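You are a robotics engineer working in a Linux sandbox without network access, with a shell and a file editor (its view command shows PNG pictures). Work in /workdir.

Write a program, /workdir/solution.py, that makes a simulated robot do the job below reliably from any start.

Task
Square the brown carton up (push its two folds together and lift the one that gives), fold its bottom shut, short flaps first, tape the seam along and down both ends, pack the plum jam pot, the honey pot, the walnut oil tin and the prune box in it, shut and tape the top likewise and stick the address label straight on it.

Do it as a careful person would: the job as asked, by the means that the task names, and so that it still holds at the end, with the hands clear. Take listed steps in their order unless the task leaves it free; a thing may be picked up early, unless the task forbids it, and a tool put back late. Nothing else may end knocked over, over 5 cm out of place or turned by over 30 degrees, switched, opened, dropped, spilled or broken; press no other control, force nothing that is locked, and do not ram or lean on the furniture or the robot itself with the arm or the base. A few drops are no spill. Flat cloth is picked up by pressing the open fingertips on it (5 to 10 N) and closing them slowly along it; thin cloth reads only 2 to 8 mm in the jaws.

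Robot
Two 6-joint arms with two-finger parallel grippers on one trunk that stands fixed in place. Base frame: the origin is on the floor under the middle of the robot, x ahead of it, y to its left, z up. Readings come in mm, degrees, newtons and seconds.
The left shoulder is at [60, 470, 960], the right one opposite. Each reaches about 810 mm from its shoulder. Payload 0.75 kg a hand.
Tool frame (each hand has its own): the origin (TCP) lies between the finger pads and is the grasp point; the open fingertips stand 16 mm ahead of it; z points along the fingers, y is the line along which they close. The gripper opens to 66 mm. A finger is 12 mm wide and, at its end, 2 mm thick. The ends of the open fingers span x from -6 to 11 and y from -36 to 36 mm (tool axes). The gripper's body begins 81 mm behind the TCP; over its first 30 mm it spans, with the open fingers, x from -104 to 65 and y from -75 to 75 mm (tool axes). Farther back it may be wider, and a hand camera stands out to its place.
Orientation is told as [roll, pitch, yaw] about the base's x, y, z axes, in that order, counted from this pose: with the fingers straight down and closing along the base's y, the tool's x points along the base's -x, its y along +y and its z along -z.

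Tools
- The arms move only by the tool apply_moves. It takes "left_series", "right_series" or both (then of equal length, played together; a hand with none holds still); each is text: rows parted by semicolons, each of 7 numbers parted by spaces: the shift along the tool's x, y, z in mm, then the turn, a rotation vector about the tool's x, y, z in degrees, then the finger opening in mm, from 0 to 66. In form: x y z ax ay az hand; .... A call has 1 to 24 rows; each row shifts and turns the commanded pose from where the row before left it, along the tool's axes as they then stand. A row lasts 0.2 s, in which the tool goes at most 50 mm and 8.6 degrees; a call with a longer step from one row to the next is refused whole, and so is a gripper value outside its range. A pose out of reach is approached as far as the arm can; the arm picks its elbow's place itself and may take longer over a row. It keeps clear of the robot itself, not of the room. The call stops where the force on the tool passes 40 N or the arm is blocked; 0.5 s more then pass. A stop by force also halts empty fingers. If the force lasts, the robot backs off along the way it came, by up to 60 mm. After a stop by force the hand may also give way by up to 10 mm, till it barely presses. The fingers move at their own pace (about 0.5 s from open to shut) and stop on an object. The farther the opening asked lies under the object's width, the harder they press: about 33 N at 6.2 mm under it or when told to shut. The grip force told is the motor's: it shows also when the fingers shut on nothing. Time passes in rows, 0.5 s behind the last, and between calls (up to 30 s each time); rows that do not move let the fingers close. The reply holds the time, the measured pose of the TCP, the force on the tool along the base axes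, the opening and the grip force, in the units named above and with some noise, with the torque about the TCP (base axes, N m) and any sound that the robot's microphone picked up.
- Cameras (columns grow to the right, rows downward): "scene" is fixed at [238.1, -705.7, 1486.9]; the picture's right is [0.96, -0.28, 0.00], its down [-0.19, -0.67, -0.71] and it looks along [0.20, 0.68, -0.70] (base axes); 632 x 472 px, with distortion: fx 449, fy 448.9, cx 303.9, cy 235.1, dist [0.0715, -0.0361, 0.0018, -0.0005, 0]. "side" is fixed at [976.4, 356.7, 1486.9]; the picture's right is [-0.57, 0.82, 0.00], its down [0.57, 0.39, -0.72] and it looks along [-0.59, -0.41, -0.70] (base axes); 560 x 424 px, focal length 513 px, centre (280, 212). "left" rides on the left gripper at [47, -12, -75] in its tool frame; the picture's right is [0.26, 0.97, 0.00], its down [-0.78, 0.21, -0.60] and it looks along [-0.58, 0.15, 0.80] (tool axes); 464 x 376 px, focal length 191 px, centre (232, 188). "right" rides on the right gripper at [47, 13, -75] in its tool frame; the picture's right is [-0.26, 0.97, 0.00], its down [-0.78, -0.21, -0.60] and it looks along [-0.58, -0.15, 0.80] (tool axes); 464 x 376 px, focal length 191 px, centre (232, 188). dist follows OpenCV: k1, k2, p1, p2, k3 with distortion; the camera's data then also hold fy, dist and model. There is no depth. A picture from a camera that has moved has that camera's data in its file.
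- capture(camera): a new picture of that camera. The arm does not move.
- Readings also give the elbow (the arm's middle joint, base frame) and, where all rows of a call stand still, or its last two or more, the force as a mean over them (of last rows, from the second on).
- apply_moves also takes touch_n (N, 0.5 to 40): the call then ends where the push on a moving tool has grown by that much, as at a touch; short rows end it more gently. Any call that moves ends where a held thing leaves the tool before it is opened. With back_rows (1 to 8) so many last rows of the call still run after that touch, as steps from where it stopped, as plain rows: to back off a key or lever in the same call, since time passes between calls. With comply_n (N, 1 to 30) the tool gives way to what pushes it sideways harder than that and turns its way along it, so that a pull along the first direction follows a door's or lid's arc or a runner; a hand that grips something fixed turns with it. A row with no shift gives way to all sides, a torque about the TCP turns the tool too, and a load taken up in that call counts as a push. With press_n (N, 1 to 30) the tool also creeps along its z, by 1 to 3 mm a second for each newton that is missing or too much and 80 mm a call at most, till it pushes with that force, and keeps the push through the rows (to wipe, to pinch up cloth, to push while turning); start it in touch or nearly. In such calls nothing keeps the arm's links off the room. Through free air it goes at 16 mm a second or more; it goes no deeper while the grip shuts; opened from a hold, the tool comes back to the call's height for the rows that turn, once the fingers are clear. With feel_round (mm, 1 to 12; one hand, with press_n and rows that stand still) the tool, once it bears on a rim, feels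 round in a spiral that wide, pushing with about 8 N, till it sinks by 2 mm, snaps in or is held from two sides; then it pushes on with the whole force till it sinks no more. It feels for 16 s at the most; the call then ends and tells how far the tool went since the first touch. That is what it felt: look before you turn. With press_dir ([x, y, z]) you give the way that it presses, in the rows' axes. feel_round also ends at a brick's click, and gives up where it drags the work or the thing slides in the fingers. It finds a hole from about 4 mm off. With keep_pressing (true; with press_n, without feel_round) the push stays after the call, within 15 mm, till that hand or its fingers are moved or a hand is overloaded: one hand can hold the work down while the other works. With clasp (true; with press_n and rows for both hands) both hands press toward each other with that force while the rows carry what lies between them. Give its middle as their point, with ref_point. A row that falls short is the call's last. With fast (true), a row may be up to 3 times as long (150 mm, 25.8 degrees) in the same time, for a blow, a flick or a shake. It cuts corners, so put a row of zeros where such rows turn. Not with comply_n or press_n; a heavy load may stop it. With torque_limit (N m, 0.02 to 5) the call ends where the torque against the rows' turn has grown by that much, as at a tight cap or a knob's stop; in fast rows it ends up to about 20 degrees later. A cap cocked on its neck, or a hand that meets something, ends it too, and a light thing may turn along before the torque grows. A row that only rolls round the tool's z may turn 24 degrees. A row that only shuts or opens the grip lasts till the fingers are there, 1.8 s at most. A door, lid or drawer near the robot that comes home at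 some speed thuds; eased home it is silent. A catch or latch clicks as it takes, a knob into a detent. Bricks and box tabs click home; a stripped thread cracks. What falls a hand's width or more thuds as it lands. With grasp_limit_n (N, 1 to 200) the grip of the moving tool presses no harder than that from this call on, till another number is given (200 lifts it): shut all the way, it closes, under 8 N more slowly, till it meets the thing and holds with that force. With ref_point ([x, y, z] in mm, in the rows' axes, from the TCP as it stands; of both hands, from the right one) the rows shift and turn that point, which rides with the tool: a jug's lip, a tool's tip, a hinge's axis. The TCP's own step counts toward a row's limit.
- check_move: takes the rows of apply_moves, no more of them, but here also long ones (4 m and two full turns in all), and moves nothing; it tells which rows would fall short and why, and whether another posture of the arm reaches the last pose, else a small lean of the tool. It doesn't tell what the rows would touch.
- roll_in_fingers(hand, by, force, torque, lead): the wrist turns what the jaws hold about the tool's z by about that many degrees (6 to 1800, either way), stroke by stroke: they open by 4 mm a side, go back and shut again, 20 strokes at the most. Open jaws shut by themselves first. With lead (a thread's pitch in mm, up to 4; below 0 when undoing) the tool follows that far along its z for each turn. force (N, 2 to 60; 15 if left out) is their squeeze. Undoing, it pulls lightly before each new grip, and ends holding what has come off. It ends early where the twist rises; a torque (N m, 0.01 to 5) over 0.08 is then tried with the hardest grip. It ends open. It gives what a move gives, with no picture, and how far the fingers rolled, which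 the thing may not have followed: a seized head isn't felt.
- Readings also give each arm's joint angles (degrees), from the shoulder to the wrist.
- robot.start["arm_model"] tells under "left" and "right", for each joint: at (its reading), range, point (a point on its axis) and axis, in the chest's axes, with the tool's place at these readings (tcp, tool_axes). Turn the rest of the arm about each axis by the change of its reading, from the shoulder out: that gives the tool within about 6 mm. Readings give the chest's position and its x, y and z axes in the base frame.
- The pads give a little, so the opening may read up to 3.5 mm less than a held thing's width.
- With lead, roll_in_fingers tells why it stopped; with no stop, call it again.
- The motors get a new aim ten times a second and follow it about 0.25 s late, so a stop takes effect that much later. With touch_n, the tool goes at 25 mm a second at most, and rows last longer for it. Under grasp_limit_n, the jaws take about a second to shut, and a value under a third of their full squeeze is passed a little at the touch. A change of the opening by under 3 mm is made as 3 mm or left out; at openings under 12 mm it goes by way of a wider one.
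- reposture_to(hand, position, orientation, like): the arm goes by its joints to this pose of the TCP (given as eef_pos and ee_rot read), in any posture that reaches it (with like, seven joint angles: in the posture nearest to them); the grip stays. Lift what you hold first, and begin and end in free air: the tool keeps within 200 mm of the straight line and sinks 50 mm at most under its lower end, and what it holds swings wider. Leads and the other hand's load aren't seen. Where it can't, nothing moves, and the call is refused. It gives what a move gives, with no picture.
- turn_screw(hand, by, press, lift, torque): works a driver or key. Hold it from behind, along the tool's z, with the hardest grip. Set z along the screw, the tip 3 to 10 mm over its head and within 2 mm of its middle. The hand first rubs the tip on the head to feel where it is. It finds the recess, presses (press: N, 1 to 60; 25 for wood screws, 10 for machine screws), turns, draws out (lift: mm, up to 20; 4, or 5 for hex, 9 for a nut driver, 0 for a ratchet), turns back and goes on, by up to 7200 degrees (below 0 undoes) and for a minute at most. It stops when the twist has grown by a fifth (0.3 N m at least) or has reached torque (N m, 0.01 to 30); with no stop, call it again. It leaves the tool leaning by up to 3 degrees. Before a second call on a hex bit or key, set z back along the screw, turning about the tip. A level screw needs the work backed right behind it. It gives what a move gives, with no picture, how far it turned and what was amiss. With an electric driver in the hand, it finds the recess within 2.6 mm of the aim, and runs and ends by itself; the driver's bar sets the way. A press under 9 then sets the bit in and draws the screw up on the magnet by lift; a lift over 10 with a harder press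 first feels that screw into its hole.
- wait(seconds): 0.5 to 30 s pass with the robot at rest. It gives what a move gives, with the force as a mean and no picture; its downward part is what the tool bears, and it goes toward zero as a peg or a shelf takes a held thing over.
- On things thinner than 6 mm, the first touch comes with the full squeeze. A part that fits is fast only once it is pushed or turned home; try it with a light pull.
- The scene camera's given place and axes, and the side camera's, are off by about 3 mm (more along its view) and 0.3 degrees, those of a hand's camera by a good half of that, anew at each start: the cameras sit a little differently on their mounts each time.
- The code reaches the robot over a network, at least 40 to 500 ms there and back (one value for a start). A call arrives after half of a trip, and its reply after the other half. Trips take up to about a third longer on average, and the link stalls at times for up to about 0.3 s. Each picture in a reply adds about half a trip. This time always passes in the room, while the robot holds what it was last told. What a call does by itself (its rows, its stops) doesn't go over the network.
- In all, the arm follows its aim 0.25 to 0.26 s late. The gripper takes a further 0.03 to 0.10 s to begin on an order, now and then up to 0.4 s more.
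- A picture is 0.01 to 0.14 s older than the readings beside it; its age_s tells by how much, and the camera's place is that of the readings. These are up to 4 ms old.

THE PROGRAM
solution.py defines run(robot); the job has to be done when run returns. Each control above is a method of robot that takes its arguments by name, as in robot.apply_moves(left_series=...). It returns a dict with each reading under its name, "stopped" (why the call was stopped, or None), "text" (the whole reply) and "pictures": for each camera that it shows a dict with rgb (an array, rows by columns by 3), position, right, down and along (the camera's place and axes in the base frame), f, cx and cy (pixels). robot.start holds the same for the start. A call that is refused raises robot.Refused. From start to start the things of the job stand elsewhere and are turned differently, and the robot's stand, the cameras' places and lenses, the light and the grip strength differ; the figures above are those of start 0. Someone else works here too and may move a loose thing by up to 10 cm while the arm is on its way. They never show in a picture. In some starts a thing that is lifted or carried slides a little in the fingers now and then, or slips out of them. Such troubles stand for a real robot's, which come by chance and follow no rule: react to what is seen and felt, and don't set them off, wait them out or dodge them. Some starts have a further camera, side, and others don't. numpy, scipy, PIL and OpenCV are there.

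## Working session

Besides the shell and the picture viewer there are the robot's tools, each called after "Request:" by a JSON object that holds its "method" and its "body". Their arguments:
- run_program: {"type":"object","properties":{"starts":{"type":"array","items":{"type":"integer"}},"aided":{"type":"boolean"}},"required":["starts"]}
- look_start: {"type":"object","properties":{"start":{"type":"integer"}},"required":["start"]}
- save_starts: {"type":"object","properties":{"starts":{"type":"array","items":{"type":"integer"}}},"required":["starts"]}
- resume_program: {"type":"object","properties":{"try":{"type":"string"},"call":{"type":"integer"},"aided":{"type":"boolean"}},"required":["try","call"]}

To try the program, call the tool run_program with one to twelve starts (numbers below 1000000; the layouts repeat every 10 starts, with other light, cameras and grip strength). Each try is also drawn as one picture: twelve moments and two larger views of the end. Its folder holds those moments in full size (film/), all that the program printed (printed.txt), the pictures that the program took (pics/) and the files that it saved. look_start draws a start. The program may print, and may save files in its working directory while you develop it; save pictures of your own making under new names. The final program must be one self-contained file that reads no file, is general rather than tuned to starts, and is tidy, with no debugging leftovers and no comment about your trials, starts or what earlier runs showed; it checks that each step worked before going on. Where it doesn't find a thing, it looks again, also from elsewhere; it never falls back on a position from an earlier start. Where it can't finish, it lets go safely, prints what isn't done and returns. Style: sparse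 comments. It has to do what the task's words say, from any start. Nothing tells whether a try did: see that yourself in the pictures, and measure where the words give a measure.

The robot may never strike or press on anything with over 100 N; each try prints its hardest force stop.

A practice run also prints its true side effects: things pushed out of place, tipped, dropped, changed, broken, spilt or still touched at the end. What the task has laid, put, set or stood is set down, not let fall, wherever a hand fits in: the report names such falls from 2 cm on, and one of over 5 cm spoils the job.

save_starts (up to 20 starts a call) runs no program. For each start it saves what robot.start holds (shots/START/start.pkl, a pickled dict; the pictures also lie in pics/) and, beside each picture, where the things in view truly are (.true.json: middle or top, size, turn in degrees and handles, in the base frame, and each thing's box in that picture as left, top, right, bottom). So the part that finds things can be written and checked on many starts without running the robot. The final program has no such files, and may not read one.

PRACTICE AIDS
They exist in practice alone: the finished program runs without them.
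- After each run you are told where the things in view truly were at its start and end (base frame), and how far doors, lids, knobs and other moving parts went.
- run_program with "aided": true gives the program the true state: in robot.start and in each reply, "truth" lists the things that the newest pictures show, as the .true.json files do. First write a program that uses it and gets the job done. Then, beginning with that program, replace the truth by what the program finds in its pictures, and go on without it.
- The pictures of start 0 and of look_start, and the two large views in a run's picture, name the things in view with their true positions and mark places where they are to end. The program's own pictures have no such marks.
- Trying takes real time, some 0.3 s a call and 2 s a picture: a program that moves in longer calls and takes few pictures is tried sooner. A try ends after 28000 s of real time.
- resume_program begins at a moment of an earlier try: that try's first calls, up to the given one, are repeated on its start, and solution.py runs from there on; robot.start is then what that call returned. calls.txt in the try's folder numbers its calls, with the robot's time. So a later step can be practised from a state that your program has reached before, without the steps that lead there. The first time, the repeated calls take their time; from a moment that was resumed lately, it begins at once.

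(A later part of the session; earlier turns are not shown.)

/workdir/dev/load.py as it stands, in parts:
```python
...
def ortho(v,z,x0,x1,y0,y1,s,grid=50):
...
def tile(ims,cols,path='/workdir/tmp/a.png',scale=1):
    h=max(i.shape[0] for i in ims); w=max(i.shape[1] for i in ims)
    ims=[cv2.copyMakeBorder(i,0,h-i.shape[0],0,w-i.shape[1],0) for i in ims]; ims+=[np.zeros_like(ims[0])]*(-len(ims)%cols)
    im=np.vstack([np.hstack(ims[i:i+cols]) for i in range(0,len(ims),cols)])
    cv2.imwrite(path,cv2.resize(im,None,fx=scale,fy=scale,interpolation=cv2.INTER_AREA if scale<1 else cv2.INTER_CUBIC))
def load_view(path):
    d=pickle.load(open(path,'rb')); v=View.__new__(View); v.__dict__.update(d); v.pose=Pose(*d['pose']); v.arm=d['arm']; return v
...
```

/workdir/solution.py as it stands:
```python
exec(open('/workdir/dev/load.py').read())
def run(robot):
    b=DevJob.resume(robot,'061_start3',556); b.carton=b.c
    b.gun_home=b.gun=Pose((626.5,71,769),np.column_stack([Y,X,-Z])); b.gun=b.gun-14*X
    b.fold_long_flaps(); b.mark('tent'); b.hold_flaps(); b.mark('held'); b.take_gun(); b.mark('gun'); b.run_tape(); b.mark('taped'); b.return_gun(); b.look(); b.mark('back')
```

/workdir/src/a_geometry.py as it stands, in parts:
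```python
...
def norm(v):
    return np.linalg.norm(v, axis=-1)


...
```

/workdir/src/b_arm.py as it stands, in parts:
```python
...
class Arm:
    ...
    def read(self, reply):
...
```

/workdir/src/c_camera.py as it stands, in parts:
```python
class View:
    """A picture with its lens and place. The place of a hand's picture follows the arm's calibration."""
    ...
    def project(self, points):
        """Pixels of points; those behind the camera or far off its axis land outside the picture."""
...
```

```bash
cd /workdir; python - <<'E'
exec(open('/workdir/dev/load.py').read())
ims=[]
for n in range(10):
    s=pickle.load(open(f'shots/{n}/start.pkl','rb')); v=View(s['pictures']['scene'])
    t=[t for t in json.load(open(f'shots/{n}/pics/000_scene.true.json'))['things'] if 'label' in t['name']][0]
    c=v.project(vec(*t['centre'])).astype(int); h=75
    im=cv2.copyMakeBorder(v.rgb[:,:,::-1],h,h,h,h,0)[c[1]:c[1]+2*h,c[0]:c[0]+2*h]
    ims.append(cv2.resize(im,None,fx=2,fy=2,interpolation=cv2.INTER_CUBIC)); print(n,t['centre'],t['yaw'],t['tilt'],list(s['pictures']))
tile(ims,5)
E
```

```text
0 [397.0, -390.0, 815.0] -80.0 0 ['scene', 'right', 'left', 'side']
1 [410.0, -340.0, 815.0] -90.0 0 ['scene', 'right', 'left', 'side']
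2 [410.0, -340.0, 815.0] -90.0 0 ['scene', 'right', 'left', 'side']
3 [410.0, -340.0, 815.0] -90.0 0 ['scene', 'right', 'left', 'side']
4 [410.0, -340.0, 815.0] -90.0 0 ['scene', 'right', 'left', 'side']
5 [432.0, -349.0, 815.0] -84.0 0 ['scene', 'right', 'left', 'side']
6 [413.0, -366.0, 815.0] -73.0 0 ['scene', 'right', 'left', 'side']
7 [496.0, -357.0, 815.0] -87.0 0 ['scene', 'right', 'left', 'side']
8 [518.0, -339.0, 815.0] -107.0 0 ['scene', 'right', 'left', 'side']
9 [530.0, -350.0, 815.0] -100.0 0 ['scene', 'right', 'left', 'side']
```

View /workdir/tmp/a.png

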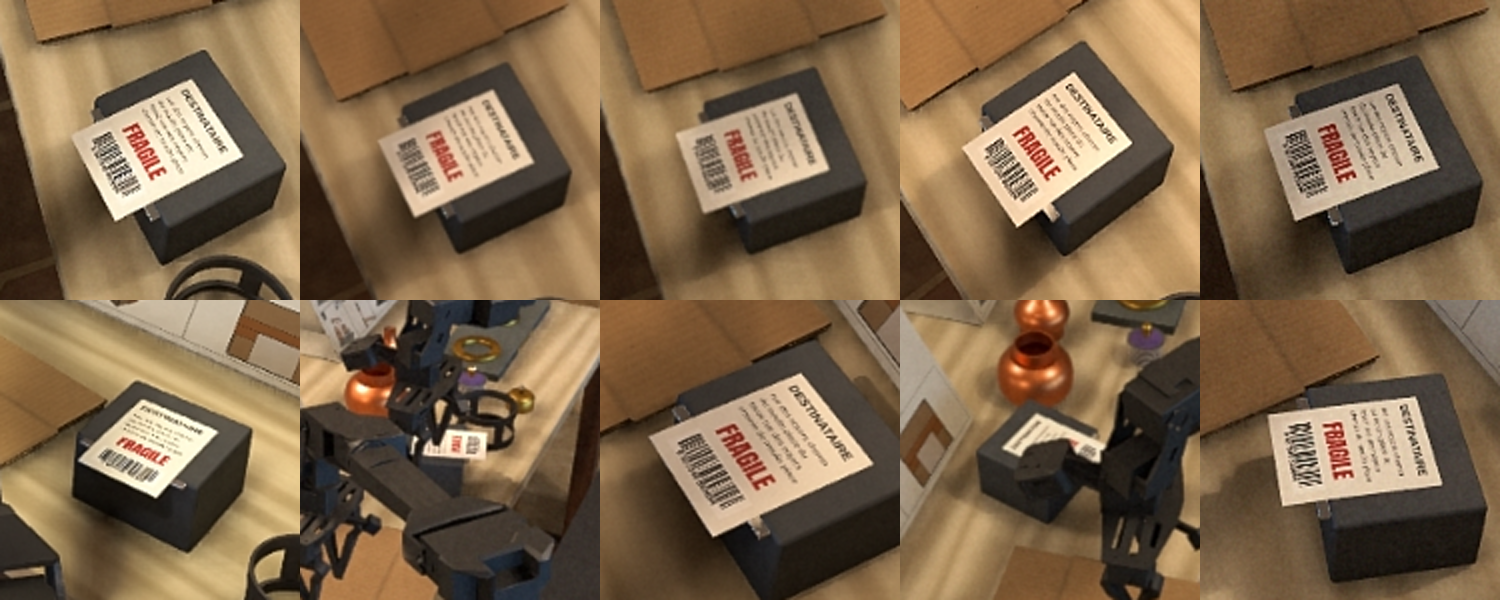

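```bash
cd /workdir; ls runs/01[0-4]*/ | head -80; ls runs/012*/pics | head -20; ls pics | head
```

```text
runs/010_start1/:
calls.txt
film
film.png
pics
printed.txt
solution.py

runs/011_start3/:
calls.txt
film
film.png
pics
printed.txt
solution.py
state_18.pkl
state_7.pkl

runs/012_start14/:
calls.txt
film
film.png
p_left0.pkl
p_left1.pkl
p_left10.pkl
p_left11.pkl
p_left12.pkl
p_left13.pkl
p_left14.pkl
p_left15.pkl
p_left16.pkl
p_left17.pkl
p_left18.pkl
p_left19.pkl
p_left2.pkl
p_left20.pkl
p_left21.pkl
p_left22.pkl
p_left23.pkl
p_left24.pkl
p_left25.pkl
p_left26.pkl
p_left27.pkl
p_left28.pkl
p_left29.pkl
p_left3.pkl
p_left4.pkl
p_left5.pkl
p_left6.pkl
p_left7.pkl
p_left8.pkl
p_left9.pkl
p_right0.pkl
p_right1.pkl
p_right10.pkl
p_right11.pkl
p_right12.pkl
p_right13.pkl
p_right14.pkl
p_right15.pkl
p_right16.pkl
p_right17.pkl
p_right18.pkl
p_right19.pkl
p_right2.pkl
p_right20.pkl
p_right21.pkl
p_right22.pkl
p_right23.pkl
p_right24.pkl
p_right25.pkl
p_right26.pkl
p_right27.pkl
p_right28.pkl
p_right29.pkl
p_right3.pkl
p_right4.pkl
p_right5.pkl
p_right6.pkl
p_right7.pkl
runs/012_start14/pics:
000_left.json
000_left.png
000_right.json
000_right.png
000_scene.json
000_scene.png
000_side.json
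000_side.png
001_scene.json
001_scene.png
006_left.json
006_left.png
010_left.json
010_left.png
014_left.json
014_left.png
018_left.json
018_left.png
021_left.json
```

```bash
cd /workdir; python - <<'E'
exec(open('/workdir/dev/load.py').read())
# best card views from earlier hand pictures
best=[]
tgt=vec(720,-200,860)
for p in sorted(_g.glob('runs/0[3-6]*/v*.pkl')):
    v=load_view(p)
    if not v.arm: continue
    c=v.project(tgt); d=norm(v.pose.p-tgt)
    if 60<c[0]<400 and 40<c[1]<330: best.append((d,p))
best.sort(); print(best[:6])
ims=[]
for n in (0,7):
    s=pickle.load(open(f'shots/{n}/start.pkl','rb')); v=View(s['pictures']['scene'])
    c=v.project(vec(730,-230,850)).astype(int); h=110
    im=cv2.copyMakeBorder(v.rgb[:,:,::-1],h,h,h,h,0)[c[1]:c[1]+2*h,c[0]:c[0]+2*h]
    ims.append(cv2.resize(im,None,fx=3,fy=3,interpolation=cv2.INTER_CUBIC))
tile(ims,2)
E
```

```text
[(np.float64(438.68271270941), 'runs/059_start3/v0496.pkl'), (np.float64(439.6649976343378), 'runs/061_start3/v0498.pkl'), (np.float64(472.5706405801635), 'runs/032_start3/v0204.pkl'), (np.float64(473.00236533330354), 'runs/062_start3/v0571.pkl'), (np.float64(473.0682956367), 'runs/059_start3/v0554.pkl'), (np.float64(473.73894524549314), 'runs/062_start3/v0568.pkl')]
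```

View /workdir/tmp/a.png

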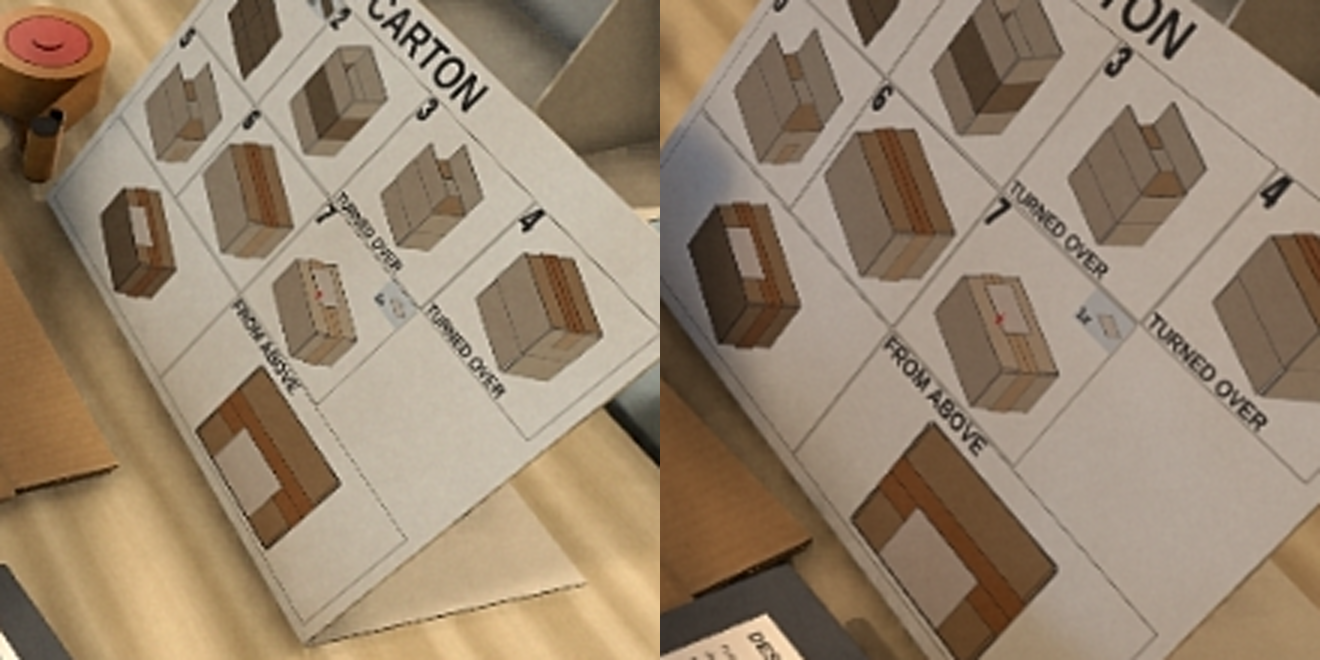

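```bash
cd /workdir; for r in 030 056 ; do echo "=== $r"; cat runs/${r}_start*/solution.py;  done; for r in 022 023 030 031 032; do echo "== $r"; cut -c1-200 runs/${r}_start*/printed.txt; done
```

```text
=== 030
exec(open('/workdir/dev/load.py').read())
def run(robot):
    b=Dev.resume(robot,'023_start3',105); L=b.left; R=b.right
    def snap(t,cam='scene'): b.pic(cam); b.show(t)
    def RS(f,a=0): return rot_y(f)@rot_z(a)@axes(X,x=-Y)
    def flap(k,a,th=2,r=42,y=-232,t=0): return k@tip(vec(-r*cosd(a),y+150*(1-cosd(th)),3.7*(th<20)+150*sind(th)+r*sind(a)),RS(a,t))
    k=Pose((405,29,742)); G=flap(k,50,61)
    b.move(R,G.ahead(-55)); b.move(R,G,speed=10); b.settle({R:G}); b.set_grip(R,0)
    b.move(R,[flap(k,50,t) for t in (75,90,105,116,122,128)],speed=10,rest=1); b.settle({R:flap(k,50,126)},tries=1); b.st(R); snap('t126')
    b.move(R,[flap(k,50,t) for t in (115,100,85,74)],speed=10,rest=1); b.st(R)
    b.press({L:0*Z}); P=L.pose+12*Z; b.move(L,P,speed=6,rest=1); b.st(L); b.settle({L:P},tolerance=4); b.st(L); snap('lifted')
    b.move(L,[tip(vec(322,-15,775),axes(heading(-8,-43),x=-Y)),tip(vec(318,130,800),axes(heading(-8,-45),x=-Y)),tip(vec(325,240,900),axes(heading(-10,-55),x=vec(0,-1,1)))]); snap('unpinned')
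    b.goto(L,Pose((380,380,1050),DOWN))
    k=Pose((410,-5,742)); b.move(R,flap(k,50,74),speed=10,rest=1); b.settle({R:flap(k,50,74)}); snap('shifted'); b.mark('shifted')
    def sh(t): return -Y*150*max(0,cosd(120)-cosd(t))
    b.move(R,[(flap(k,50,t),0,vec(1,0,-n)) for t,n in ((76,3),(82,6),(90,9),(100,9))],speed=8,rest=1); b.st(R); snap('t100')
    b.move(R,[(flap(k,50,t),0,vec(1,2,-n)) for t,n in ((110,9),(120,9))],speed=8,rest=1); b.st(R); snap('t120')
    b.move(R,[(flap(k,50,t)+sh(t),0,vec(0,0,-7)) for t in (130,140,150)],speed=8,rest=2); b.st(R); snap('t150'); b.mark('t150')
    b.move(R,[(flap(k,50,t)+sh(150),0,vec(0,0,-n)) for t,n in ((135,5),(120,4),(105,2),(90,0))],speed=10,rest=1); b.st(R); snap('t90')
    b.move(R,R.aim+25*Z,speed=10,rest=1); snap('lift'); b.mark('lift')
=== 056
exec(open('/workdir/dev/load.py').read())
def run(robot):
    b=Dev.resume(robot,'048_start3',398); L=b.left; R=b.right; c=b.c; real=type(robot).__name__!='Fake'
    def W(p,az,r,t,ps=0,out=0,f=10):
        C=Pose(p,rot_z(az)@rot_x(180-r)); o={}
        for a,sg in ((L,1),(R,-1)):
            o[a]=tip(C@vec(sg*(113.5+22*sind(abs(t))+out),0,18),rot_z(ps)@C.R@axes(vec(-sg*cosd(t),0,sind(t)),y=-Z)),40,-sg*f*C.R[:,0]
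        return o
    def J(ws,lag=None): return {a:[(w[a][0]+(lag[a] if lag else 0),*w[a][1:]) for w in ws] for a in (L,R)}
    def rep(t,guess=None):
        cc=b.snap(t,guess)
        for a in (L,R): print('   ',a.name,cc.pose.inv@(a.pose@vec(2.5,20,16)),cc.pose.inv@(a.pose@vec(2.5,-20,16)),'e',a.pose.p-a.aim.p)
    p,az=c.pose.p,c.pose.yaw; mid=vec(420,-20,928); goal=vec(410,-30,792.3); L.push_at=TIP
    turn=lambda s:W(mid,90,180*s,36*max(0,1-3*s)-36*max(0,3*s-2))
    rest=[W(p+25*Z,az+10,0,36,6)]+[turn(s) for s in np.linspace(0,1,13)]+[W(goal,88,180,-36)]
    for a in (R,L): a.grip=40; b.travel(a,[W(p,az,0,36,6,o)[a][0] for o in (25,0)]+[w[a][0] for w in rest])
    b.settle({a:w[0] for a,w in W(p,az,0,36,6,8).items()}); rep('near')
    b.lead(J([W(p,az,0,36,6,0,2),W(p,az,0,36,6,0,10)])); rep('clasped'); lag={a:a.lag for a in (L,R)}; b.mark('clasped')
    b.follow(J(rest[:2],lag),speed=12,rest=1); rep('up')
    if b.c.pose.p[2]<900 and real: return
    for k in range(3): b.follow(J(rest[2+4*k:6+4*k],lag),speed=12,rest=1); rep('turn',b.c.but(b.c.pose@Pose(R=rot_x(-60))))
    b.follow(J([W(goal+30*Z,88,180,-36)],lag),speed=12); b.lead(J([W(goal+z*Z,88,180,-36) for z in (15,6,0)])); rep('down'); b.mark('down')
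    b.follow(J([W(goal,88,180,-36,0,0,0),W(goal+10*Z,88,180,-36,0,30,0)]),speed=10,rest=1); rep('free'); b.mark('upright')
== 022
hold 9 ([477.0, 30.0, 742.0], -90.0, 0) bw=178 rw=2 btf=0 bbf=0 lw=2 ftf=0 fbf=0 rtf=-0 rbf=-0
   l [483.  -52.7 764.7] e [ 10.3 -10.1  32.1] de [-2.  -1.9 -0. ] f [ 2.8 -1.8 19.2] w 0.0 q [ 46  61  56  37  32 120]
[335.2 -92.3 743. ]
[352.6 -91.3 744.6]
[392.8 -98.3 777.9] [ -2.4   5.6 -12.5]
a40 23 ([483.0, 39.0, 742.0], -83.0, 0) bbf=-29 bw=178 rbf=-0 rw=2 btf=-0 lw=2 ftf=1 fbf=0 rtf=0
   r [392.2 -97.4 804.6] e [-7.6  3.7 -2.1] de [-1.5  0.9  1.8] f [-2.7  0.7 -0.3] w 3.1 q [ 65  36 106 -80  45  39]
grip 25 ([481.0, 38.0, 744.0], -82.0, 2) bbf=-40 bw=178 rbf=-0 rw=2 btf=-2 lw=2 ftf=2 fbf=0 rtf=2
MARK grip 26
unheld 30 ([494.0, 35.0, 752.0], -84.0, 5) bbf=-33 rbf=-0 bw=178 lw=2 lbf=0 fbf=0 rw=2 ltf=-1 ftf=2
   r [452.5 -85.  823.3] e [ 5.4 15.6 34.1] de [ 2.8 -2.7  2.1] f [ 6.8  7.6 28.2] w 4.8 q [ 43  48  60   4  71 -48]
a95 38 ([504.0, 44.0, 745.0], -86.0, 2) bbf=-80 bw=178 rbf=0 rw=2 lw=2 lbf=0 fbf=0 btf=-1 rtf=1
a62 42 ([510.0, 39.0, 745.0], -89.0, 2) bbf=-48 rbf=0 bw=178 rw=2 lbf=0 fbf=0 lw=2 ltf=-1 btf=-1
free 45 ([510.0, 40.0, 742.0], -89.0, 0) bbf=-41 rbf=0 lbf=0 lw=2 bw=178 fbf=0 rw=2 ltf=-1 ftf=-0
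MARK free 46
== 023
   r [ 419.6 -158.3  788. ] e [-0.5  1.3  2.8] de [ 0.  -0.1  0.2] f [-4.2 -4.6  4.8] w 2.4 q [ 56  34 115 -93  38  49]
grip 51 ([510.0, 40.0, 742.0], -89.0, 0) rbf=0 bbf=-41 rw=2 bw=178 lbf=0 lw=2 fbf=0 rtf=1
dragged 56 ([455.0, 28.0, 742.0], -90.0, 0) rbf=0 bbf=-41 rw=2 bw=178 lw=2 ltf=-1 lbf=0 ftf=0 rtf=1
   r [ 405.9 -167.1  809. ] e [1.9 4.9 7. ] de [ 0.6 -0.5  0.4] f [1.3 2.3 3.9] w 2.7 q [ 41  32  93   0  53 -47]
90 60 ([458.0, 31.0, 747.0], -89.0, 2) bbf=-85 rbf=0 rw=2 bw=178 lw=2 rtf=1 lbf=0 ltf=-1 btf=-1
   r [ 404.9 -168.7  806.2] e [0.8 3.3 4.1] de [ 0.4 -0.2  0.3] f [0.7 1.  3.5] w 2.7 q [ 41  32  93   0  53 -47]
90w 62 ([458.0, 29.0, 746.0], -90.0, 2) bbf=-86 rbf=0 rw=2 bw=178 lw=2 rtf=1 lbf=0 btf=-1 ltf=-1
rel 66 ([453.0, 32.0, 742.0], -89.0, 0) bbf=-49 rbf=0 rw=2 bw=178 lw=2 ltf=-1 lbf=0 rtf=1 ftf=1
relw 68 ([453.0, 32.0, 742.0], -89.0, 0) bbf=-49 rbf=0 rw=2 bw=178 lw=2 ltf=-1 lbf=0 rtf=1 ftf=1
  >> 74 None ["left hand out of reach, approached as far as the arm can: row 5 (row 5: the arm would meet the robot's body; s"]
[352.1 -31.7 742.4] [353.6 -34.7 744. ]
   l [340.6 -27.6 753. ] e [ -6.6  -0.1 -15.1] de [ 0.9  1.3 -0.3] f [ 1.3 -2.3 13.1] w 0.0 q [  75   54   78  -69   50 -153]
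pin 81 ([455.0, 31.0, 742.0], -89.0, 0) bbf=-52 rbf=0 fbf=-0 lbf=0 rw=3 bw=177 lw=3 rtf=1
MARK pin 82
   r [ 367.9 -111.1  910.9] e [-4.8 -1.8 -6.9] de [-0.4  0.9  0. ] f [-2.  -4.5 -8.2] w 2.4 q [ 63  18 104 -45  48   2]
t50 89 ([455.0, 29.0, 743.0], -89.0, 0) bbf=-54 fbf=-0 bw=130 rbf=0 lbf=0 rw=50 lw=50 btf=-1 rtf=1
   r [365.   50.4 927.8] e [-8.3  5.   9.8] de [ 0.6 -0.3  0.6] f [-4.5 -5.4  6.1] w 2.4 q [ 71  44  56 -38  68  -8]
[351.1 -32.5 742.5]
t116 98 ([455.0, 29.0, 742.0], -89.0, 0) bbf=-51 fbf=-0 rbf=-7 bw=64 rw=116 lbf=0 btf=-1 lw=116 rtf=1
MARK t116 99
   r [365.5 -38.8 941. ] e [-2.6  4.2  1.9] de [-0.1 -0.2  0.4] f [ 2.8 11.   3.6] w 2.7 q [ 67  26  85 -41  58  -3]
t80 101 ([455.0, 29.0, 742.0], -89.0, 0) bbf=-50 fbf=-0 rbf=1 bw=99 rw=81 lbf=0 btf=-1 lw=81 ftf=1
free 104 ([455.0, 29.0, 742.0], -89.0, 0) fbf=-0 bbf=-49 rbf=1 lbf=0 rw=61 bw=119 lw=61 ftf=1 rtf=1
MARK free 105
== 030
   r [368.6  39.9 906.6] e [ 3.6 -0.4  1.9] de [-0.6 -0.2  0.1] f [ 6.6 19.  -0.9] w 2.4 q [ 71  44  61 -42  66  -3]
t126 114 ([455.0, 29.0, 742.0], -89.0, 1) fbf=-1 rbf=-12 bbf=-49 bw=53 rw=127 lbf=0 btf=-1 lw=127 rtf=1
   r [367.3 -91.6 931.5] e [-0.4  0.2  0.9] de [-0.3 -0.2  0.2] f [ 6.8 15.1 -6.2] w 2.4 q [ 65  19  99 -47  53   3]
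   l [336.2 -34.7 757.1] e [ -3.7  -3.1 -10.6] de [-0.1  0.7 -0.1] f [ 1.2 -2.1 -8.7] w 0.0 q [  75   54   77  -68   50 -154]
   l [338.7 -31.5 768.7] e [-13.5  -8.2  -6.3] de [-0.1  0.8 -0.8] f [-0.8 -5.4 -4.2] w 0.0 q [  75   52   79  -68   49 -155]
lifted 121 ([455.0, 24.0, 751.0], -90.0, 2) fbf=6 bbf=-47 rbf=0 bw=103 rw=77 lbf=0 btf=-1 lw=77 rtf=1
unpinned 123 ([436.0, 56.0, 756.0], -89.0, 6) bbf=-44 rbf=0 bw=115 lbf=0 rw=65 lw=65 btf=-1 rtf=1 fbf=-1
shifted 131 ([454.0, 16.0, 744.0], -89.0, 2) bbf=-48 rbf=0 bw=113 rw=67 btf=-1 rtf=1 fbf=-1 lbf=0 lw=67
MARK shifted 132
   r [373.2 -65.5 928.8] e [ 0.5 -7.1 -5.3] de [-0.7  1.  -1.5] f [ -3.8 -11.6   4.1] w 2.4 q [ 66  24  91 -44  57   1]
t100 134 ([463.0, 63.0, 742.0], -91.0, 0) bbf=-50 rbf=0 bw=110 rw=70 btf=-1 rtf=1 fbf=0 lbf=0 lw=70
   r [378.7 -14.8 918.9] e [ 5.9 -5.3  2.6] de [-0.1  0.5 -1.2] f [ -4.8 -15.    8. ] w 2.7 q [ 68  33  77 -43  60  -1]
t120 136 ([470.0, 133.0, 742.0], -91.0, 0) bbf=-48 rbf=0 bw=118 rw=62 btf=-1 rtf=1 fbf=0 lbf=0 lw=62
   r [376.8 -17.9 858. ] e [ 4.1 -8.4 -3.4] de [-0.4  0.9 -1.8] f [-0.5 -2.3  6. ] w 2.4 q [ 68  38  81 -46  55   6]
t150 138 ([472.0, 191.0, 742.0], -92.0, 0) bbf=-50 rbf=0 rw=28 bw=152 rtf=1 btf=-1 fbf=0 lbf=0 lw=28
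MARK t150 139
   r [ 370.  -138.   940.4] e [-2.7  1.4  3.9] de [-0.1 -0.3  0.5] f [ 5.9 11.8 -2.5] w 2.4 q [ 62  11 109 -48  49   2]
t90 141 ([442.0, 3.0, 753.0], -89.0, 6) bbf=-44 rbf=0 bw=114 rw=66 btf=-1 rtf=1 fbf=0 lbf=0 lw=66
lift 143 ([431.0, -5.0, 772.0], -90.0, 10) bbf=-41 rbf=0 bw=111 rw=69 btf=-1 rtf=1 fbf=0 lbf=0 lw=69
MARK lift 144
== 031
0 133 p[456.4 -15.  814.7] az90.8 up[1.0, 0.01, -0.03] sh67 bb=-48
[-82.3   0.8  40. ]
half 135 p[419.9 -22.  900. ] az70.3 up[0.66, -0.21, -0.72] sh73 bb=-43
    p[438.2 -22.5 893.4] az70.2 up[0.74, -0.25, -0.62] sh67 bb=-50
up 137 p[408.5 -29.1 907.4] az41.9 up[0.1, -0.1, -0.99] sh73 bb=-53
    p[420.  -30.  899.3] az42.7 up[0.18, -0.17, -0.97] sh67 bb=-60
down 140 p[417.5 -33.6 867.3] az41.8 up[0.01, -0.01, -1.0] sh73 bb=-43
down 145 p[416.3 -32.8 867.1] az42.0 up[0.01, 0.0, -1.0] sh73 bb=-32
MARK stood 146
   l [439.8 101.5 979.8] e [-3.3 -8.9 -8.3] de [-0.2  1.3 -0.4] f [ 2.2 -3.  -1.9] w 3.1 q [44 29 64 -1 78 84]
L 154 p[415.7 -30.5 867.1] az42.8 up[0.0, 0.0, -1.0] sh71 fb=-7 bb=-32
   l [405.2  80.8 976. ] e [14.3  4.4  9.1] de [-1.1 -1.1  0.7] f [-1.7  9.7  8.7] w 3.1 q [49 19 83 -4 57 92]
   r [ 451.6 -142.8  967.9] e [ 3.1 -4.5  7.1] de [ 0.6 -0.4 -0.5] f [-13.2  -8.2  -1.7] w 2.4 q [ 29  35  61  30  90 -13]
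t110 160 p[425.2 -30.4 868.2] az43.0 up[0.02, -0.02, -1.0] sh108 fb=-17 bb=-32
   l [400.2  40.5 976.4] e [24.8 16.4  9.3] de [-0.5 -0.5  2.9] f [-4.1 19.5 11.8] w 3.7 q [53 25 73 -7 62 99]
   r [ 468.5 -108.7  966.7] e [ 24.8 -31.8   5.3] de [ 0.  -1.1 -1.4] f [19.5 -1.   6.3] w 3.1 q [31 43 46 29 94 -7]
t146 166 p[429.9 -32.8 867. ] az45.7 up[0.01, -0.01, -1.0] sh135 fb=-14 bb=-28
MARK t146 167
   l [412.8  97.8 973.6] e [-12.3 -17.    1.4] de [-1.2  0.3 -1.3] f [  8.1 -13.3   3.4] w 2.7 q [46 18 85 -1 57 86]
   r [ 433.1 -161.7  968.5] e [ 0.2  1.1 12.4] de [ 1.3 -0.4 -0.8] f [13.7  7.2  5. ] w 2.7 q [ 28  29  71  30  87 -16]
t90 173 p[419.6 -31.7 868.6] az42.5 up[0.02, -0.03, -1.0] sh91 fb=-18 bb=-34
Lfree 176 p[419.4 -29.8 867.8] az43.7 up[0.01, -0.01, -1.0] sh88 fb=-5 bb=-32
MARK Lfree 177
== 032
0 180 p[420.2 -29.5 869.6] az43.9 up[0.01, -0.02, -1.0] sh88 fb=-5 bb=-3
10 186 p[408.8   9.4 867.3] az65.8 up[0.0, 0.01, -1.0] sh87 fb=-5 bb=10
free 190 p[408.8   8.7 866.3] az66.3 up[-0.0, -0.0, -1.0] sh85 fb=-5 bb=-7
MARK free 191
45 199 p[412.1   7.  866.4] az65.8 up[-0.0, 0.0, -1.0] sh85 fb=-5 bb=-7 lb=13 rb=31
   l [473.3 128.2 954.3] e [14.3 13.2 -1.6] de [-0.1 -0.   1.6] f [-3.4  9.8  6.9] w 49.0 q [36 39 52  9 90  7]
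   r [362.1 -99.3 964.9] e [ 3.3 -1.9  8.6] de [ 0.7 -0.5 -0.7] f [ -7.1 -11.6   2.5] w 50.0 q [  50   16   87    3   63 -100]
  >> 201 stopped in row 2 (right hand): the force on the tool passed its limit  []
115 206 p[414.4  -4.8 866.2] az66.0 up[-0.0, 0.0, -1.0] sh86 fb=-5 bb=-7 lb=12 rb=74
   l [478.8 124.7 920.2] e [19.3 16.9 10.9] de [-0.7 -1.   2.9] f [20.5 -6.2  3.6] w 49.0 q [36 37 62  9 77 10]
   r [375.9 -87.1 935. ] e [11.1 -1.3 29.4] de [ 1.8 -2.3 -0.9] f [-3.9 -8.2 38.4] w 51.3 q [ 50  18  91   2  52 -99]
MARK 115 207
rel 211 p[402.6  -7.  866.4] az68.8 up[0.0, 0.0, -1.0] sh85 fb=-5 bb=-12 rb=42
MARK rel 212
```

```bash
cd /workdir; python - <<'E'
exec(open('/workdir/dev/load.py').read())
ims=[]
for n in (0,3,5,6,7,8,9,1):
    s=pickle.load(open(f'shots/{n}/start.pkl','rb')); v=View(s['pictures']['scene']); print(n,v.pose.p,v.lens[0,0])
    im=ortho(v,740,200,800,-650,500,0.42,100); ims.append(im)
tile(ims,3)
E
```

```text
0 [ 238.1 -705.7 1486.9] 449.0
3 [ 192.1 -581.  1552.4] 474.6
5 [-378.2 -829.8 1531.6] 643.9
6 [-122.1 1252.3 1926.9] 643.9
7 [ 209.5 -716.8 1452.8] 599.3
8 [ 242.5  544.  1657.9] 481.3
9 [ 339.8 -755.2 1466.1] 515.3
1 [ 158.6 -761.3 1866.7] 643.9
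```

View /workdir/tmp/a.png

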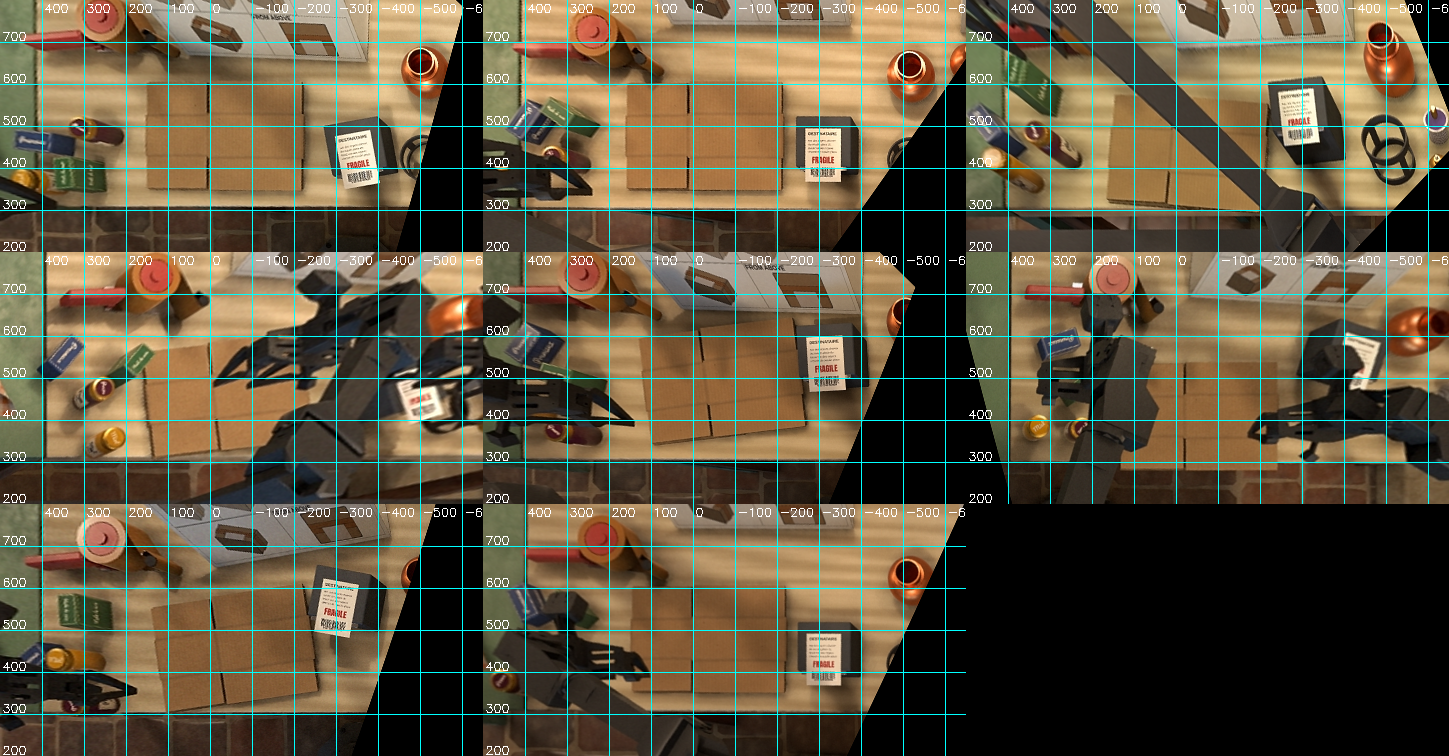

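```bash
cd /workdir; python - <<'E'
import json,glob
for n in range(20):
    T={}
    for f in glob.glob(f'shots/{n}/pics/*.true.json'):
        for t in json.load(open(f))['things']: T[t['name']]=t
    g=lambda k:(f"{T[k]['centre'][0]:.0f},{T[k]['centre'][1]:.0f},{T[k]['yaw']:.0f}" if k in T else '?')
    print(n,'C',g('brown carton'),'gun',g('red tape gun'),'plum',g('plum jam pot'),'honey',g('honey pot'),'tin',g('walnut oil tin'),'box',g('prune box'),'L',g('address label'))
E
```

```text
0 C 469,26,-91 gun 702,214,-85 plum 469,216,-115 honey 355,342,12 tin 372,255,-86 box 448,350,174 L 397,-390,-80
1 C 473,35,-90 gun ? plum 363,393,-31 honey 386,303,-84 tin 534,261,-46 box 548,369,-64 L 410,-340,-90
2 C 473,35,-90 gun ? plum 564,254,180 honey 377,349,-55 tin 460,241,-15 box 555,368,44 L 410,-340,-90
3 C 473,35,-90 gun 677,211,-90 plum 407,255,-152 honey 384,364,133 tin 505,248,145 box 498,345,54 L 410,-340,-90
4 C 473,35,-90 gun 677,211,-90 plum 413,262,138 honey 371,371,111 tin 539,235,-114 box 555,368,-115 L 410,-340,-90
5 C 432,32,-95 gun ? plum 418,238,26 honey 361,328,-90 tin 554,285,-103 box 463,385,128 L 432,-349,-84
6 C 437,58,-84 gun ? plum 438,317,-175 honey 326,291,-158 tin 502,234,-131 box 528,382,49 L 413,-366,-73
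7 C 475,-4,-83 gun ? plum 358,233,-127 honey 412,340,138 tin 478,235,-14 box 559,338,-125 L 496,-357,-87
8 C 411,33,-90 gun ? plum 374,249,139 honey 379,347,-51 tin 469,249,35 box 576,292,17 L 518,-339,-107
9 C 444,6,-82 gun ? plum 325,234,32 honey 423,269,-94 tin 532,248,94 box 423,367,-140 L 530,-350,-100
10 C 469,26,-91 gun 702,214,-85 plum 469,216,-115 honey 355,342,12 tin 372,255,-86 box 448,350,174 L 397,-390,-80
11 C 473,35,-90 gun ? plum 363,393,-31 honey 386,303,-84 tin 534,261,-46 box 548,369,-64 L 410,-340,-90
12 C 473,35,-90 gun 677,211,-90 plum 564,254,180 honey 377,349,-55 tin 460,241,-15 box 555,368,44 L 410,-340,-90
13 C 473,35,-90 gun 677,211,-90 plum 407,255,-152 honey 384,364,133 tin 505,248,145 box 498,345,54 L 410,-340,-90
14 C ? gun ? plum 413,262,138 honey 371,371,111 tin 539,235,-114 box 555,368,-115 L 410,-340,-90
15 C 432,32,-95 gun ? plum 418,238,26 honey 361,328,-90 tin 554,285,-103 box 463,385,128 L 432,-349,-84
16 C 437,58,-84 gun ? plum 438,317,-175 honey 326,291,-158 tin 502,234,-131 box 528,382,49 L 413,-366,-73
17 C 475,-4,-83 gun ? plum 358,233,-127 honey 412,340,138 tin 478,235,-14 box 559,338,-125 L 496,-357,-87
18 C 411,33,-90 gun ? plum 374,249,139 honey 379,347,-51 tin 469,249,35 box 576,292,17 L 518,-339,-107
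19 C 444,6,-82 gun ? plum 325,234,32 honey 423,269,-94 tin 532,248,94 box 423,367,-140 L 530,-350,-100
```

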